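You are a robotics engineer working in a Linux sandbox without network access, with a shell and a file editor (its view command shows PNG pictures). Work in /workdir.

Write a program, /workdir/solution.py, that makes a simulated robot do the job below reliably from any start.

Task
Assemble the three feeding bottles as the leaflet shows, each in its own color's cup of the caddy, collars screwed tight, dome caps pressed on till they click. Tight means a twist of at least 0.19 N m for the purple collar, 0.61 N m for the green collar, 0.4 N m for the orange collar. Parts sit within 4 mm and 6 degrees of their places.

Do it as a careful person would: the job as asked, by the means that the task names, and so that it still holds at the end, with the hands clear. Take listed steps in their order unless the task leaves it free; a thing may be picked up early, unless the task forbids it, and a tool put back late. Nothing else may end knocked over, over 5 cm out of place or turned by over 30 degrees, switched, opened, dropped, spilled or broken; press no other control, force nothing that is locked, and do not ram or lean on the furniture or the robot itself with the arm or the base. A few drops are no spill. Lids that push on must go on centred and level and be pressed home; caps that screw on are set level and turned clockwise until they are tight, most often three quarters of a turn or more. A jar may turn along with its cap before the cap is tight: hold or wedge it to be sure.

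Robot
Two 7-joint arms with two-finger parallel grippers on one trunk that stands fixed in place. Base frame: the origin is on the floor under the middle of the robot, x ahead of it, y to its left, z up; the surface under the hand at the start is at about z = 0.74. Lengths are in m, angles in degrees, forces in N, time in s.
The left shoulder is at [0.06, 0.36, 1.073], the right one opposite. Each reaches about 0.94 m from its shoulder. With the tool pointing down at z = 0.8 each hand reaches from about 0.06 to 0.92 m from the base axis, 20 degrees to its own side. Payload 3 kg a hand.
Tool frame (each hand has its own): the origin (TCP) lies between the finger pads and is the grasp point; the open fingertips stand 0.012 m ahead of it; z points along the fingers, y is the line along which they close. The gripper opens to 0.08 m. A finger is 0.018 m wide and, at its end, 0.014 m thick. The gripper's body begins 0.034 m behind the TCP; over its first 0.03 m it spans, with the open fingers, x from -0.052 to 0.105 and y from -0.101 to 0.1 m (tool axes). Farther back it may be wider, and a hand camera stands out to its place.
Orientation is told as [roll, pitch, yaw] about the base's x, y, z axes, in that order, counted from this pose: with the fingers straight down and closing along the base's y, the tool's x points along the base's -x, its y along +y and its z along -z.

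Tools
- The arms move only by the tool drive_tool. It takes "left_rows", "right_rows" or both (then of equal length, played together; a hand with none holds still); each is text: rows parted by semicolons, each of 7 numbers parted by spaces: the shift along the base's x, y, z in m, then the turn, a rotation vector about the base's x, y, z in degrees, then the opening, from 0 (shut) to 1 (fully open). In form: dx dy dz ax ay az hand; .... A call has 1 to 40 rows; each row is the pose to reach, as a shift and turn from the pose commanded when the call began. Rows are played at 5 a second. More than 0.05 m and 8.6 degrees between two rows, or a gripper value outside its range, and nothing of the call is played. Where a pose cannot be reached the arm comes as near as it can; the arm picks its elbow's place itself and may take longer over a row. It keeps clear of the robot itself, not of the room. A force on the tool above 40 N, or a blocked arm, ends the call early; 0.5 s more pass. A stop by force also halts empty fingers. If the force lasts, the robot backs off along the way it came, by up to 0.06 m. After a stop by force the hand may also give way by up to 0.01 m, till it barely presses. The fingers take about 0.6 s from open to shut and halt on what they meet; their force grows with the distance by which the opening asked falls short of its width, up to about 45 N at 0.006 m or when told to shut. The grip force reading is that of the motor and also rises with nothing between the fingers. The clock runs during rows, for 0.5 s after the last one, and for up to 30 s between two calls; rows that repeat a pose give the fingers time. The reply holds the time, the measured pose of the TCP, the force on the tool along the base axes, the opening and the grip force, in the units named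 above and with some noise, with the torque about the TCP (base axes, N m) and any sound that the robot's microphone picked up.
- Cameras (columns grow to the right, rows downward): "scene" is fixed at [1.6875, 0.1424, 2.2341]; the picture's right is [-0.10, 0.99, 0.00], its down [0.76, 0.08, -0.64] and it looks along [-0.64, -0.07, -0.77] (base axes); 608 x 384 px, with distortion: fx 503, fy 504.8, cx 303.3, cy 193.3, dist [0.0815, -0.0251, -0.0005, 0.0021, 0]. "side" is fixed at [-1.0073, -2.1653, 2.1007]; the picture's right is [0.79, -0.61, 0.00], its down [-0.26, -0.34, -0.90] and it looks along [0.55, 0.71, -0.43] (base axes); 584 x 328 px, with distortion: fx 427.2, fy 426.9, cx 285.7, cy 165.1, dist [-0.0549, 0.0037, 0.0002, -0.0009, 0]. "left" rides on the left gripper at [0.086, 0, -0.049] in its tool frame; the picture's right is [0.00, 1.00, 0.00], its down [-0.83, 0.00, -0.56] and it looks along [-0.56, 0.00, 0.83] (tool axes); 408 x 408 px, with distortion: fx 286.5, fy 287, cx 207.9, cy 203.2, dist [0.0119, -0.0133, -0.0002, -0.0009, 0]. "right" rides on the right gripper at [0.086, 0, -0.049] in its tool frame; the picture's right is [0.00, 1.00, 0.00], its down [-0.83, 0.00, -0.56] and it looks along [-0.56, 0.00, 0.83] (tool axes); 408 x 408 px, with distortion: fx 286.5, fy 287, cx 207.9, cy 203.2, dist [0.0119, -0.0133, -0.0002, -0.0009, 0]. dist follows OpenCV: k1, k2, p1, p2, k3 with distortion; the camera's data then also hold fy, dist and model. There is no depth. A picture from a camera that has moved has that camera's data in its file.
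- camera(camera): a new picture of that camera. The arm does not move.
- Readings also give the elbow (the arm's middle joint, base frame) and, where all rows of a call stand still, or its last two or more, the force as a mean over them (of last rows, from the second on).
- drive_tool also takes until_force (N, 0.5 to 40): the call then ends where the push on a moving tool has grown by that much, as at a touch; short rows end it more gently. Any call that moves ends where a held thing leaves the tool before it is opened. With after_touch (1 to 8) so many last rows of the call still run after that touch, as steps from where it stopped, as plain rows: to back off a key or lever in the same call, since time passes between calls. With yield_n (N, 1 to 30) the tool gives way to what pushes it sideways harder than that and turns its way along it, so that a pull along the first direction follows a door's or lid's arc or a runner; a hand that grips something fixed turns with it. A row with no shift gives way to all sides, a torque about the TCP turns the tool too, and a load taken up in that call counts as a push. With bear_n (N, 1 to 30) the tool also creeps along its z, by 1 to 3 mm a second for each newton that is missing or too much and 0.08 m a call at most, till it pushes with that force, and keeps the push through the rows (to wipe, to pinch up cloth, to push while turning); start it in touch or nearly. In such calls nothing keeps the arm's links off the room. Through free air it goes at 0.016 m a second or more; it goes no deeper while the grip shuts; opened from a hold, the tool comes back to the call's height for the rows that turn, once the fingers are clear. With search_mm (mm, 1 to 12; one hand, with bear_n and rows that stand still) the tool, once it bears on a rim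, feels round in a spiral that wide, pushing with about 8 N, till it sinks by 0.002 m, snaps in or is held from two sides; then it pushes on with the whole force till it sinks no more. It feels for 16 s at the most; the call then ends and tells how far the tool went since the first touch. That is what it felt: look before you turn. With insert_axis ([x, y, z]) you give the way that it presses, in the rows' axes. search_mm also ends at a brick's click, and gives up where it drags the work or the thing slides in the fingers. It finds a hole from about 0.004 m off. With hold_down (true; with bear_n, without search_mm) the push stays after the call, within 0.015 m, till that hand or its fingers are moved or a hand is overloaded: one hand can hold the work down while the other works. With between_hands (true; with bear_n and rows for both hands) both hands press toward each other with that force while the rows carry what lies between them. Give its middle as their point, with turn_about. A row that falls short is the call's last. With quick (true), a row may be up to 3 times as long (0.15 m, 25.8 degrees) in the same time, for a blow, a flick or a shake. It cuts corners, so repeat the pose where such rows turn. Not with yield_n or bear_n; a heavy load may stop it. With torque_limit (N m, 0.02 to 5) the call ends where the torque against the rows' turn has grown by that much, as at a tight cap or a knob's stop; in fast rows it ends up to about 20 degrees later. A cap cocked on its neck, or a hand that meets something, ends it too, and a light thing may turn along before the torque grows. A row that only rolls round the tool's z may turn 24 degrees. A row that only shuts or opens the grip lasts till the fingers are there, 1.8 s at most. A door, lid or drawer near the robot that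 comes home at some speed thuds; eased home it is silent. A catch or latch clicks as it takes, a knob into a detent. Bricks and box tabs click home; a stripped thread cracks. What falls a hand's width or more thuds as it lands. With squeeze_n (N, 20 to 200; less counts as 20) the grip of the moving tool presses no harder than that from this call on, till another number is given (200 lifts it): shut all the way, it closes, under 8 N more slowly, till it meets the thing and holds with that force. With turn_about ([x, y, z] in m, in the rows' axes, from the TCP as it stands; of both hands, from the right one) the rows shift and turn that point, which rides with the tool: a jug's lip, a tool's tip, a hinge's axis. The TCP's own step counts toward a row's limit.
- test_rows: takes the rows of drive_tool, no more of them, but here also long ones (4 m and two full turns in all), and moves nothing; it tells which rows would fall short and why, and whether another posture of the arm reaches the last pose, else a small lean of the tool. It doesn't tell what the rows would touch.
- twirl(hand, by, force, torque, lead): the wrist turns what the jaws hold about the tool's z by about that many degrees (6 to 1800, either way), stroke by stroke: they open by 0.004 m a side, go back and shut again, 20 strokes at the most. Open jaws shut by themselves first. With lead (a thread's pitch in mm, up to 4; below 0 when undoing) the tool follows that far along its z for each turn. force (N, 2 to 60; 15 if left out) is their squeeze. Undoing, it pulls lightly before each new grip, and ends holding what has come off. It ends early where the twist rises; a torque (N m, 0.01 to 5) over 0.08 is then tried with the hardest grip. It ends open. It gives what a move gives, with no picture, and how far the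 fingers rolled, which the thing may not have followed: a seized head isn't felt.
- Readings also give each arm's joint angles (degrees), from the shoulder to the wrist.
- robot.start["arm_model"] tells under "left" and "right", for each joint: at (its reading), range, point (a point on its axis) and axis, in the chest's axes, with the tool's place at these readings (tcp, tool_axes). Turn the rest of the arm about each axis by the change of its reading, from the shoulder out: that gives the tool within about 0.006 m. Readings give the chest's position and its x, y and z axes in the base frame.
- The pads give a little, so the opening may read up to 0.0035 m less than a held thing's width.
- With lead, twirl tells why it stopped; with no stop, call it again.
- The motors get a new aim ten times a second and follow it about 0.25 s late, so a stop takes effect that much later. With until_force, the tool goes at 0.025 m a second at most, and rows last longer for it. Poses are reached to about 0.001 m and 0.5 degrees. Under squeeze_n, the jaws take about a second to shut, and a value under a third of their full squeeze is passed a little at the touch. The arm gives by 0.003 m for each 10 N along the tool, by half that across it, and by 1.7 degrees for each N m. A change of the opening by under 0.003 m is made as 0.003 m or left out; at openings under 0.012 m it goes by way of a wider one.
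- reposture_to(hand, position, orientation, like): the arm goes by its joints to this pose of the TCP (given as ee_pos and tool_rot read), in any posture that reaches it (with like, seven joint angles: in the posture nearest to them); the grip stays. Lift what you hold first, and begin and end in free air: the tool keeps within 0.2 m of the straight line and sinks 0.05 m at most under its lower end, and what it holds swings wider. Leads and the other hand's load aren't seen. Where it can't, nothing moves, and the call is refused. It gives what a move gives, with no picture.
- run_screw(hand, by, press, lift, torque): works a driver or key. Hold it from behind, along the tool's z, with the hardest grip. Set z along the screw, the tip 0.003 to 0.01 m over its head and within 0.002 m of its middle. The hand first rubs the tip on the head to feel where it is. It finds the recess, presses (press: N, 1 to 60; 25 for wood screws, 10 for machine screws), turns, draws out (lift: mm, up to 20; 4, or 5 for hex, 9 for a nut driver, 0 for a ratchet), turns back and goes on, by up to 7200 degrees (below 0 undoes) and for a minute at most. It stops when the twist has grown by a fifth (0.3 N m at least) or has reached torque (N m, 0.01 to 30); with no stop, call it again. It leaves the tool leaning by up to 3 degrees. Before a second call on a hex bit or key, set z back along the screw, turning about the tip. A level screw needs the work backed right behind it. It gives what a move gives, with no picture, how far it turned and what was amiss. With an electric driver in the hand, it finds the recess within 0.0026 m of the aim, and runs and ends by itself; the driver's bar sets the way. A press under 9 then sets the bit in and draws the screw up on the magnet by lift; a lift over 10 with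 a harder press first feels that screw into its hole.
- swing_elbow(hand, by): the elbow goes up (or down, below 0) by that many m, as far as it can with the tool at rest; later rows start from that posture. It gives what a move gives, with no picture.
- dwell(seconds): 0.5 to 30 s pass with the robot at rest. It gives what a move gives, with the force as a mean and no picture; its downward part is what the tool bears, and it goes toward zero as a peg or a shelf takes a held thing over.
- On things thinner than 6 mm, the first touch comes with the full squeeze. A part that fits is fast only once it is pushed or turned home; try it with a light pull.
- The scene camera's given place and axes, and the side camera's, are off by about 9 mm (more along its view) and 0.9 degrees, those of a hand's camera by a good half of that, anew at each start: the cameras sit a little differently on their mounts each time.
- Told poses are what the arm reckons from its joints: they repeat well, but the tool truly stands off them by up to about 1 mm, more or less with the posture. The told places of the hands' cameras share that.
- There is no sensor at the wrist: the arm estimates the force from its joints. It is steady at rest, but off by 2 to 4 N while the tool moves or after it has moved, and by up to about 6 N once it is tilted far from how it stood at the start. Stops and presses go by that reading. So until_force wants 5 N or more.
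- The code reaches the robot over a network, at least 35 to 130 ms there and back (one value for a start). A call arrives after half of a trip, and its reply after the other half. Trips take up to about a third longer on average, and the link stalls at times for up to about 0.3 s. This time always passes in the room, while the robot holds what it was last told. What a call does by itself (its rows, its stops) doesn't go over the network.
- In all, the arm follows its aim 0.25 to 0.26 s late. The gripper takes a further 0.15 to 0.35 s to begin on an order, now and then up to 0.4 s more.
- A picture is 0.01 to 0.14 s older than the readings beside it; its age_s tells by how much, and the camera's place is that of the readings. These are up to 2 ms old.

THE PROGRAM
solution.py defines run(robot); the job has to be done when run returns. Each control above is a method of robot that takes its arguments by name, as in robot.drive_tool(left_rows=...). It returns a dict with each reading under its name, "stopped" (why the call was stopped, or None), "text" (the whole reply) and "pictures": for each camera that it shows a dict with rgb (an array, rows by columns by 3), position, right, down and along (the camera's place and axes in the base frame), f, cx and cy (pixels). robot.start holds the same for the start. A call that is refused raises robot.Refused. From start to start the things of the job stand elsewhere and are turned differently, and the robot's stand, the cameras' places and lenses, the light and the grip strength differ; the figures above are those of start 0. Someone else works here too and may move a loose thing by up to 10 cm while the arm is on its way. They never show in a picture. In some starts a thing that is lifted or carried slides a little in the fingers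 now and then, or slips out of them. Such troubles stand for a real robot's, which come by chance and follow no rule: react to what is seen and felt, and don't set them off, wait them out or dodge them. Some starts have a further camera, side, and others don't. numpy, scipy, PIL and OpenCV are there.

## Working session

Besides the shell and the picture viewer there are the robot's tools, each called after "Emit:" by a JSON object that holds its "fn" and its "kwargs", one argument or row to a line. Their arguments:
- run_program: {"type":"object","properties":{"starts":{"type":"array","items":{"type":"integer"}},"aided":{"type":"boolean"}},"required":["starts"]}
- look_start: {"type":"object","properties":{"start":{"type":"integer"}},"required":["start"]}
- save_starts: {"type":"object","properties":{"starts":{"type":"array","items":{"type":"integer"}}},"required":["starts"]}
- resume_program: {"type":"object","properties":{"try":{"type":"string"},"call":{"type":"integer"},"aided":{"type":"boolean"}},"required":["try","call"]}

Start 0 reads:
clock: 0.0
left_ee_pos: [0.516, 0.1529, 1.0426]
left_tool_rot: [0.0, 0.0, 0.0]
left_contact_force: [0.0, 0.0, 0.0]
left_ft_torque: [0.0, 0.0, 0.0]
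left_gripper_width: 0.0799
left_gripper_force: 0.0
left_joint angles: [19.5, -6.1, 4.9, 130.1, 0.6, 56.0, 23.9]
left_elbow: [0.1028, 0.337, 1.3959]
right_ee_pos: [0.5564, -0.3334, 1.0896]
right_tool_rot: [0.0, 0.1, 0.0]
right_contact_force: [0.0, 0.0, 0.0]
right_ft_torque: [0.0, 0.0, 0.0]
right_gripper_width: 0.0799
right_gripper_force: 0.1
right_joint angles: [0.2, -9.4, 2.7, 126.5, 0.5, 62.9, 2.6]
right_elbow: [0.0901, -0.3561, 1.398]
chest position: [0.0, 0.0001, 1.0731]
chest axes: [[1.0, 0.0, 0.0], [0.0, 1.0, 0.0], [0.0, 0.0, 1.0]]
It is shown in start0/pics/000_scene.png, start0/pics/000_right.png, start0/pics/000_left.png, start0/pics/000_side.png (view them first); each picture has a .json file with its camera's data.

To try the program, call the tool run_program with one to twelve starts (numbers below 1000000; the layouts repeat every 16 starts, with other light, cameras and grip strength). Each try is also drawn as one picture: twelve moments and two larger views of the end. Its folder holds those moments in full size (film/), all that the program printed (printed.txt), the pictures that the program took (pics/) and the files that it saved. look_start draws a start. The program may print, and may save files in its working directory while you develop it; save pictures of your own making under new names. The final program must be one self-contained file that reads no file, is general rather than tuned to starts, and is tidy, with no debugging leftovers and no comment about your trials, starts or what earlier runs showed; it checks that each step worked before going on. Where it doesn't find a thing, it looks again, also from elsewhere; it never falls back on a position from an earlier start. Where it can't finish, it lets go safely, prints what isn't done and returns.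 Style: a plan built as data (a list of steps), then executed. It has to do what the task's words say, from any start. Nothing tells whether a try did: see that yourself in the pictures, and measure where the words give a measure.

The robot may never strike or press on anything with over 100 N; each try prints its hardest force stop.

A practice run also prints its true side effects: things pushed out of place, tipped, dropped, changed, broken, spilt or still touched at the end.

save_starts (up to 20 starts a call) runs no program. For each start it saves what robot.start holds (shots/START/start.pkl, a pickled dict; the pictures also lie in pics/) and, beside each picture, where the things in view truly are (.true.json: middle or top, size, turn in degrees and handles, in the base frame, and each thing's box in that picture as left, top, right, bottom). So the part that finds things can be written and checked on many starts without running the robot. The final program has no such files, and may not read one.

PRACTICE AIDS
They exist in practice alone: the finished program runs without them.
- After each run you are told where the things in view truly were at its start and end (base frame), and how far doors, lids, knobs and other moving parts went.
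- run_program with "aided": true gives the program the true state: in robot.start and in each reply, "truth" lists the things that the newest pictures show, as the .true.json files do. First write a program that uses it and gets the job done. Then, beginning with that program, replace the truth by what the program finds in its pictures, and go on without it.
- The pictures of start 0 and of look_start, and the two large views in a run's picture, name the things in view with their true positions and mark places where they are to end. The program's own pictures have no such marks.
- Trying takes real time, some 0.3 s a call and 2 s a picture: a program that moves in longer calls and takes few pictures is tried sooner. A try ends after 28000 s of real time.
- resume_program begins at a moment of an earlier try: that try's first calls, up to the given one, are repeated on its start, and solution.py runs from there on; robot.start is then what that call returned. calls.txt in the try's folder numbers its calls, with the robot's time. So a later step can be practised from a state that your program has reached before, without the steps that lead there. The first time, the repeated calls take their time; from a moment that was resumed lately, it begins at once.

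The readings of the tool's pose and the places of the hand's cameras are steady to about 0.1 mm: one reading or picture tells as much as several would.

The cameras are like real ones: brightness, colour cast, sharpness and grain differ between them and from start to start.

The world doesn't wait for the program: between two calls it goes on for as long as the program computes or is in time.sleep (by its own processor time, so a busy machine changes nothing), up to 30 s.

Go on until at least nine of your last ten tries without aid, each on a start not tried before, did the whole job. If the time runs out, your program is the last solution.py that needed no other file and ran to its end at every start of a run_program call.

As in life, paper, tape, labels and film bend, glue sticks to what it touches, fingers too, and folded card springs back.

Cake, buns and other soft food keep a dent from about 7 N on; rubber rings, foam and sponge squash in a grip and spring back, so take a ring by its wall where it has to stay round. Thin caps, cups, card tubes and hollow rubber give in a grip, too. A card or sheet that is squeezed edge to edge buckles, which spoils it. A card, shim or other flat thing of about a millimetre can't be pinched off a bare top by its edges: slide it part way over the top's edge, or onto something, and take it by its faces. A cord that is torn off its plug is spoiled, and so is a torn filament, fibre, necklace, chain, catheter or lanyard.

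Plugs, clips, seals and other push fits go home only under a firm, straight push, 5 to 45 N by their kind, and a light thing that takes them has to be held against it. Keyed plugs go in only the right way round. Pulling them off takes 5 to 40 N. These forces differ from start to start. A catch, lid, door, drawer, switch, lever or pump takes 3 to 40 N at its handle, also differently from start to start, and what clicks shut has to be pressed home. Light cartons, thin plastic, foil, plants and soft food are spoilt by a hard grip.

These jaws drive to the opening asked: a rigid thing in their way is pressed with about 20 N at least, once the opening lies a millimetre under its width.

```bash
cd /workdir; ls -laR . | head -60; cat start0/pics/*.json; nproc; free -g; python3 -c "import sys; print(sys.version)"; pip list 2>/dev/null | head -50
```

```text
.:
total 16
drwxr-xr-x  4 agent agent 4096 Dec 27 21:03 .
drwxr-xr-x 22 root  root  4096 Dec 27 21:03 ..
drwxr-xr-x  2 agent agent 4096 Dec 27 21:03 pics
drwxr-xr-x  3 agent agent 4096 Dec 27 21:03 start0

./pics:
total 8
drwxr-xr-x 2 agent agent 4096 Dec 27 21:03 .
drwxr-xr-x 4 agent agent 4096 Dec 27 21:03 ..

./start0:
total 12
drwxr-xr-x 3 agent agent 4096 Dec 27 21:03 .
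drwxr-xr-x 4 agent agent 4096 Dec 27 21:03 ..
drwxr-xr-x 2 agent agent 4096 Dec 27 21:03 pics

./start0/pics:
total 1156
drwxr-xr-x 2 agent agent   4096 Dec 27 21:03 .
drwxr-xr-x 3 agent agent   4096 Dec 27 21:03 ..
-rw-r--r-- 1 agent agent    277 Jan  1  1970 000_left.json
-rw-r--r-- 1 agent agent 249256 Jan  1  1970 000_left.png
-rw-r--r-- 1 agent agent    274 Jan  1  1970 000_right.json
-rw-r--r-- 1 agent agent 262516 Jan  1  1970 000_right.png
-rw-r--r-- 1 agent agent    275 Jan  1  1970 000_scene.json
-rw-r--r-- 1 agent agent 370669 Jan  1  1970 000_scene.png
-rw-r--r-- 1 agent agent    277 Jan  1  1970 000_side.json
-rw-r--r-- 1 agent agent 269266 Jan  1  1970 000_side.png
{"position": [0.4305, 0.1532, 1.0913], "right": [0.0011, 1.0, -0.0013], "down": [0.8267, -0.0001, 0.5626], "along": [0.5626, -0.0017, -0.8267], "f": 286.5, "cx": 207.9, "cy": 203.2, "fy": 287.0, "dist": [0.0119, -0.0133, -0.0002, -0.0009, 0], "model": "radial", "age_s": 0.041}{"position": [0.4696, -0.3348, 1.1389], "right": [0.0007, 1.0, -0.001], "down": [0.8273, -0.0, 0.5618], "along": [0.5618, -0.0013, -0.8273], "f": 286.5, "cx": 207.9, "cy": 203.2, "fy": 287.0, "dist": [0.0119, -0.0133, -0.0002, -0.0009, 0], "model": "radial", "age_s": 0.035}{"position": [1.6875, 0.1424, 2.2341], "right": [-0.104, 0.9946, 0.0], "down": [0.764, 0.0799, -0.6403], "along": [-0.6368, -0.0666, -0.7681], "f": 503.0, "cx": 303.3, "cy": 193.3, "fy": 504.8, "dist": [0.0815, -0.0251, -0.0005, 0.0021, 0], "model": "radial", "age_s": 0.037}{"position": [-1.0073, -2.1653, 2.1007], "right": [0.7908, -0.612, 0.0], "down": [-0.2615, -0.3379, -0.9041], "along": [0.5533, 0.715, -0.4273], "f": 427.2, "cx": 285.7, "cy": 165.1, "fy": 426.9, "dist": [-0.0549, 0.0037, 0.0002, -0.0009, 0], "model": "radial", "age_s": 0.048}2
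               total        used        free      shared  buff/cache   available
Mem:               3           0           3           0           0           3
Swap:              0           0           0
3.13.15 (main, Aug  5 2026, 12:25:43) [GCC 15.3.0]
```

View /workdir/start0/pics/000_scene.png

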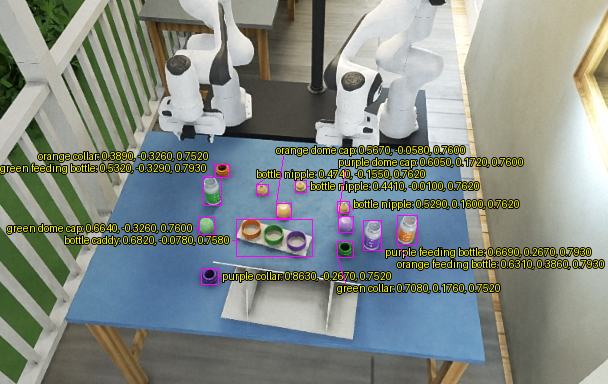

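View /workdir/start0/pics/000_right.png

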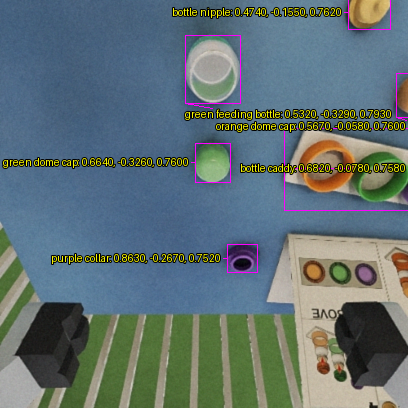

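View /workdir/start0/pics/000_left.png

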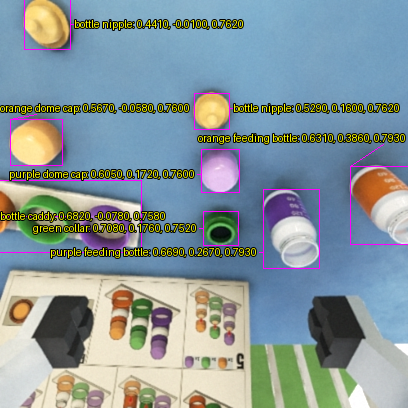

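View /workdir/start0/pics/000_side.png

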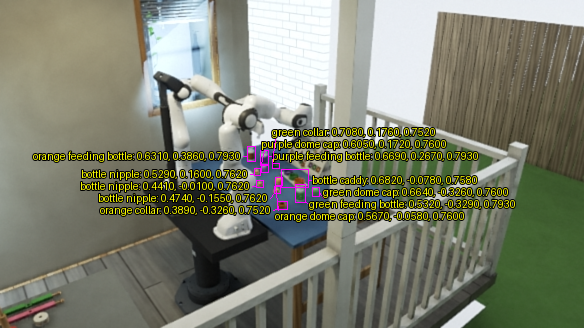

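Emit:
{"fn": "save_starts", "kwargs": {
  "starts": [0,1,2,3,4,5,6,7,8,9,10,11,12,13,14,15]
}}

```text
shots/0: start.pkl, pics/000_scene.true.json, pics/000_right.true.json, pics/000_left.true.json, pics/000_side.true.json
shots/1: start.pkl, pics/000_scene.true.json, pics/000_right.true.json, pics/000_left.true.json, pics/000_side.true.json
shots/2: start.pkl, pics/000_scene.true.json, pics/000_right.true.json, pics/000_left.true.json, pics/000_side.true.json
shots/3: start.pkl, pics/000_scene.true.json, pics/000_right.true.json, pics/000_left.true.json, pics/000_side.true.json
shots/4: start.pkl, pics/000_scene.true.json, pics/000_right.true.json, pics/000_left.true.json, pics/000_side.true.json
shots/5: start.pkl, pics/000_scene.true.json, pics/000_right.true.json, pics/000_left.true.json, pics/000_side.true.json
shots/6: start.pkl, pics/000_scene.true.json, pics/000_right.true.json, pics/000_left.true.json, pics/000_side.true.json
shots/7: start.pkl, pics/000_scene.true.json, pics/000_right.true.json, pics/000_left.true.json, pics/000_side.true.json
shots/8: start.pkl, pics/000_scene.true.json, pics/000_right.true.json, pics/000_left.true.json, pics/000_side.true.json
shots/9: start.pkl, pics/000_scene.true.json, pics/000_right.true.json, pics/000_left.true.json, pics/000_side.true.json
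shots/10: start.pkl, pics/000_scene.true.json, pics/000_right.true.json, pics/000_left.true.json, pics/000_side.true.json
shots/11: start.pkl, pics/000_scene.true.json, pics/000_right.true.json, pics/000_left.true.json, pics/000_side.true.json
shots/12: start.pkl, pics/000_scene.true.json, pics/000_right.true.json, pics/000_left.true.json, pics/000_side.true.json
shots/13: start.pkl, pics/000_scene.true.json, pics/000_right.true.json, pics/000_left.true.json, pics/000_side.true.json
shots/14: start.pkl, pics/000_scene.true.json, pics/000_right.true.json, pics/000_left.true.json, pics/000_side.true.json
shots/15: start.pkl, pics/000_scene.true.json, pics/000_right.true.json, pics/000_left.true.json, pics/000_side.true.json
```

```bash
cd /workdir; ls -R shots/0 shots/1; cat shots/0/pics/000_scene.true.json; python3 -c "
import pickle
d=pickle.load(open('shots/0/start.pkl','rb'))
for k,v in d.items():
    if k=='pictures':
        for c,p in v.items(): print(c,{kk:(vv if kk!='rgb' else vv.shape) for kk,vv in p.items()})
    else: print(k,repr(v))
"; python3 -c "
import cv2,scipy,numpy,PIL;print(cv2.__version__,scipy.__version__,numpy.__version__,PIL.__version__)"; python3 -c "import matplotlib"; python3 -c "import torch"; python3 -c "import sklearn"; which gcc cc g++
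```

```text
shots/0:
pics
start.pkl

shots/0/pics:
000_left.json
000_left.png
000_left.true.json
000_right.json
000_right.png
000_right.true.json
000_scene.json
000_scene.png
000_scene.true.json
000_side.json
000_side.png
000_side.true.json

shots/1:
pics
start.pkl

shots/1/pics:
000_left.json
000_left.png
000_left.true.json
000_right.json
000_right.png
000_right.true.json
000_scene.json
000_scene.png
000_scene.true.json
000_side.json
000_side.png
000_side.true.json
{"time_s": 0.0, "things": [{"name": "bottle caddy", "centre": [0.682, -0.078, 0.758], "size": [0.26, 0.086, 0.036], "yaw": -102.0, "tilt": 0, "foot_top_z": [0.74, 0.775], "box": [236, 219, 312, 256]}, {"name": "purple feeding bottle", "centre": [0.669, 0.267, 0.793], "size": [0.056, 0.056, 0.106], "yaw": 149.0, "tilt": 0, "foot_top_z": [0.74, 0.846], "box": [363, 220, 381, 250]}, {"name": "bottle nipple", "centre": [0.441, -0.01, 0.762], "size": [0.043, 0.043, 0.045], "yaw": -59.0, "tilt": 0, "foot_top_z": [0.74, 0.785], "box": [295, 180, 306, 192]}, {"name": "green feeding bottle", "centre": [0.532, -0.329, 0.793], "size": [0.056, 0.056, 0.106], "yaw": 37.0, "tilt": 0, "foot_top_z": [0.74, 0.846], "box": [203, 177, 221, 205]}, {"name": "bottle nipple", "centre": [0.529, 0.16, 0.762], "size": [0.043, 0.043, 0.045], "yaw": 173.0, "tilt": 0, "foot_top_z": [0.74, 0.785], "box": [337, 201, 349, 213]}, {"name": "orange feeding bottle", "centre": [0.631, 0.386, 0.793], "size": [0.056, 0.056, 0.106], "yaw": 165.0, "tilt": 0, "foot_top_z": [0.74, 0.846], "box": [397, 215, 417, 244]}, {"name": "bottle nipple", "centre": [0.474, -0.155, 0.762], "size": [0.043, 0.043, 0.045], "yaw": -87.0, "tilt": 0, "foot_top_z": [0.74, 0.785], "box": [256, 184, 268, 195]}, {"name": "purple collar", "centre": [0.863, -0.267, 0.752], "size":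 [0.054, 0.054, 0.024], "yaw": -164.0, "tilt": 0, "foot_top_z": [0.74, 0.764], "box": [201, 268, 218, 284]}, {"name": "purple dome cap", "centre": [0.605, 0.172, 0.76], "size": [0.05, 0.05, 0.041], "yaw": -12.0, "tilt": 0, "foot_top_z": [0.74, 0.781], "box": [338, 216, 353, 232]}, {"name": "green collar", "centre": [0.708, 0.176, 0.752], "size": [0.054, 0.054, 0.024], "yaw": -33.0, "tilt": 0, "foot_top_z": [0.74, 0.764], "box": [337, 241, 353, 257]}, {"name": "green dome cap", "centre": [0.664, -0.326, 0.76], "size": [0.05, 0.05, 0.041], "yaw": 128.0, "tilt": 0, "foot_top_z": [0.74, 0.781], "box": [199, 217, 214, 234]}, {"name": "orange collar", "centre": [0.389, -0.326, 0.752], "size": [0.054, 0.054, 0.024], "yaw": -81.0, "tilt": 0, "foot_top_z": [0.74, 0.764], "box": [215, 164, 229, 177]}, {"name": "orange dome cap", "centre": [0.567, -0.058, 0.76], "size": [0.05, 0.05, 0.041], "yaw": 15.0, "tilt": 0, "foot_top_z": [0.74, 0.781], "box": [276, 203, 291, 218]}]}stopped None
text 'clock: 0.0\nleft_ee_pos: [0.516, 0.1529, 1.0426]\nleft_tool_rot: [0.0, 0.0, 0.0]\nleft_contact_force: [0.0, 0.0, 0.0]\nleft_ft_torque: [0.0, 0.0, 0.0]\nleft_gripper_width: 0.0799\nleft_gripper_force: 0.0\nleft_joint angles: [19.5, -6.1, 4.9, 130.1, 0.6, 56.0, 23.9]\nleft_elbow: [0.1028, 0.337, 1.3959]\nright_ee_pos: [0.5564, -0.3334, 1.0896]\nright_tool_rot: [0.0, 0.1, 0.0]\nright_contact_force: [0.0, 0.0, 0.0]\nright_ft_torque: [0.0, 0.0, 0.0]\nright_gripper_width: 0.0799\nright_gripper_force: 0.1\nright_joint angles: [0.2, -9.4, 2.7, 126.5, 0.5, 62.9, 2.6]\nright_elbow: [0.0901, -0.3561, 1.398]\nchest position: [0.0, 0.0001, 1.0731]\nchest axes: [[1.0, 0.0, 0.0], [0.0, 1.0, 0.0], [0.0, 0.0, 1.0]]'
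clock 0.0
left_ee_pos [0.516, 0.1529, 1.0426]
left_tool_rot [0.0, 0.0, 0.0]
left_contact_force [0.0, 0.0, 0.0]
left_ft_torque [0.0, 0.0, 0.0]
left_gripper_width 0.0799
left_gripper_force 0.0
left_joint angles [19.5, -6.1, 4.9, 130.1, 0.6, 56.0, 23.9]
left_elbow [0.1028, 0.337, 1.3959]
right_ee_pos [0.5564, -0.3334, 1.0896]
right_tool_rot [0.0, 0.1, 0.0]
right_contact_force [0.0, 0.0, 0.0]
right_ft_torque [0.0, 0.0, 0.0]
right_gripper_width 0.0799
right_gripper_force 0.1
right_joint angles [0.2, -9.4, 2.7, 126.5, 0.5, 62.9, 2.6]
right_elbow [0.0901, -0.3561, 1.398]
chest position [0.0, 0.0001, 1.0731]
chest axes [[1.0, 0.0, 0.0], [0.0, 1.0, 0.0], [0.0, 0.0, 1.0]]
scene {'position': array([1.6875, 0.1424, 2.2341]), 'right': array([-0.104 ,  0.9946,  0.    ]), 'down': array([ 0.764 ,  0.0799, -0.6403]), 'along': array([-0.6368, -0.0666, -0.7681]), 'f': 503.0, 'cx': 303.3, 'cy': 193.3, 'fy': 504.8, 'dist': array([ 0.0815, -0.0251, -0.0005,  0.0021,  0.    ]), 'model': 'radial', 'age_s': 0.037, 'rgb': (384, 608, 3)}
right {'position': array([ 0.4696, -0.3348,  1.1389]), 'right': array([ 7.e-04,  1.e+00, -1.e-03]), 'down': array([ 0.8273, -0.    ,  0.5618]), 'along': array([ 0.5618, -0.0013, -0.8273]), 'f': 286.5, 'cx': 207.9, 'cy': 203.2, 'fy': 287.0, 'dist': array([ 0.0119, -0.0133, -0.0002, -0.0009,  0.    ]), 'model': 'radial', 'age_s': 0.035, 'rgb': (408, 408, 3)}
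left {'position': array([0.4305, 0.1532, 1.0913]), 'right': array([ 0.0011,  1.    , -0.0013]), 'down': array([ 8.267e-01, -1.000e-04,  5.626e-01]), 'along': array([ 0.5626, -0.0017, -0.8267]), 'f': 286.5, 'cx': 207.9, 'cy': 203.2, 'fy': 287.0, 'dist': array([ 0.0119, -0.0133, -0.0002, -0.0009,  0.    ]), 'model': 'radial', 'age_s': 0.041, 'rgb': (408, 408, 3)}
side {'position': array([-1.0073, -2.1653,  2.1007]), 'right': array([ 0.7908, -0.612 ,  0.    ]), 'down': array([-0.2615, -0.3379, -0.9041]), 'along': array([ 0.5533,  0.715 , -0.4273]), 'f': 427.2, 'cx': 285.7, 'cy': 165.1, 'fy': 426.9, 'dist': array([-0.0549,  0.0037,  0.0002, -0.0009,  0.    ]), 'model': 'radial', 'age_s': 0.048, 'rgb': (328, 584, 3)}
arm_model {'left': {'at': [19.46, -6.1, 4.86, 130.07, 0.62, 56.02, 23.93], 'range': [[-164.0, 164.0], [-99.0, 99.0], [-164.0, 164.0], [6.0, 174.0], [-164.0, 164.0], [-33.0, 179.0], [-209.0, 119.0]], 'point': [[0.06, 0.36, 0.0], [0.06, 0.36, 0.0], [0.0283, 0.3712, 0.3142], [0.1031, 0.3374, 0.3229], [0.4358, 0.1886, 0.1767], [0.4358, 0.1886, 0.1767], [0.5163, 0.1529, 0.0696]], 'axis': [[0.0, 0.0, -1.0], [0.3331, 0.9429, 0.0], [0.1002, -0.0354, -0.9943], [0.4114, 0.9114, 0.009], [-0.7578, 0.3365, 0.5591], [0.4058, 0.9139, 0.0], [0.0002, -0.0001, 1.0]], 'slides': [False, False, False, False, False, False, False], 'tcp': [0.5162, 0.1529, -0.0304], 'tool_axes': [[-1.0, 0.0003, 0.0002], [0.0003, 1.0, 0.0001], [-0.0002, 0.0001, -1.0]]}, 'right': {'at': [0.2, -9.38, 2.72, 126.51, 0.53, 62.91, 2.64], 'range': [[-164.0, 164.0], [-99.0, 99.0], [-164.0, 164.0], [6.0, 174.0], [-164.0, 164.0], [-33.0, 179.0], [-209.0, 119.0]], 'point': [[0.06, -0.36, 0.0], [0.06, -0.36, 0.0], [0.0085, -0.3602, 0.3118], [0.0898, -0.356, 0.3252], [0.4687, -0.3377, 0.2234], [0.4687, -0.3377, 0.2234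], [0.5565, -0.3336, 0.1164]], 'axis': [[0.0, 0.0, 1.0], [-0.0035, 1.0, 0.0], [-0.163, -0.0006, 0.9866], [-0.0503, 0.9987, -0.0077], [0.8889, 0.0412, -0.4562], [-0.0461, 0.9989, 0.0005], [-0.0009, 0.0005, -1.0]], 'slides': [False, False, False, False, False, False, False], 'tcp': [0.5564, -0.3335, 0.0164], 'tool_axes': [[-1.0, -0.0001, 0.0009], [-0.0001, 1.0, 0.0005], [-0.0009, 0.0005, -1.0]]}}
4.12.0 1.16.1 2.3.5 12.3.0Traceback (most recent call last):
  File "<string>", line 1, in <module>
    import matplotlib
ModuleNotFoundError: No module named 'matplotlib'
Traceback (most recent call last):
  File "<string>", line 1, in <module>
    import torch
ModuleNotFoundError: No module named 'torch'
Traceback (most recent call last):
  File "<string>", line 1, in <module>
    import sklearn
ModuleNotFoundError: No module named 'sklearn'
which: no gcc in (/usr/local/sbin:/usr/local/bin:/usr/sbin:/usr/bin:/sbin:/bin)
which: no cc in (/usr/local/sbin:/usr/local/bin:/usr/sbin:/usr/bin:/sbin:/bin)
which: no g++ in (/usr/local/sbin:/usr/local/bin:/usr/sbin:/usr/bin:/sbin:/bin)
```

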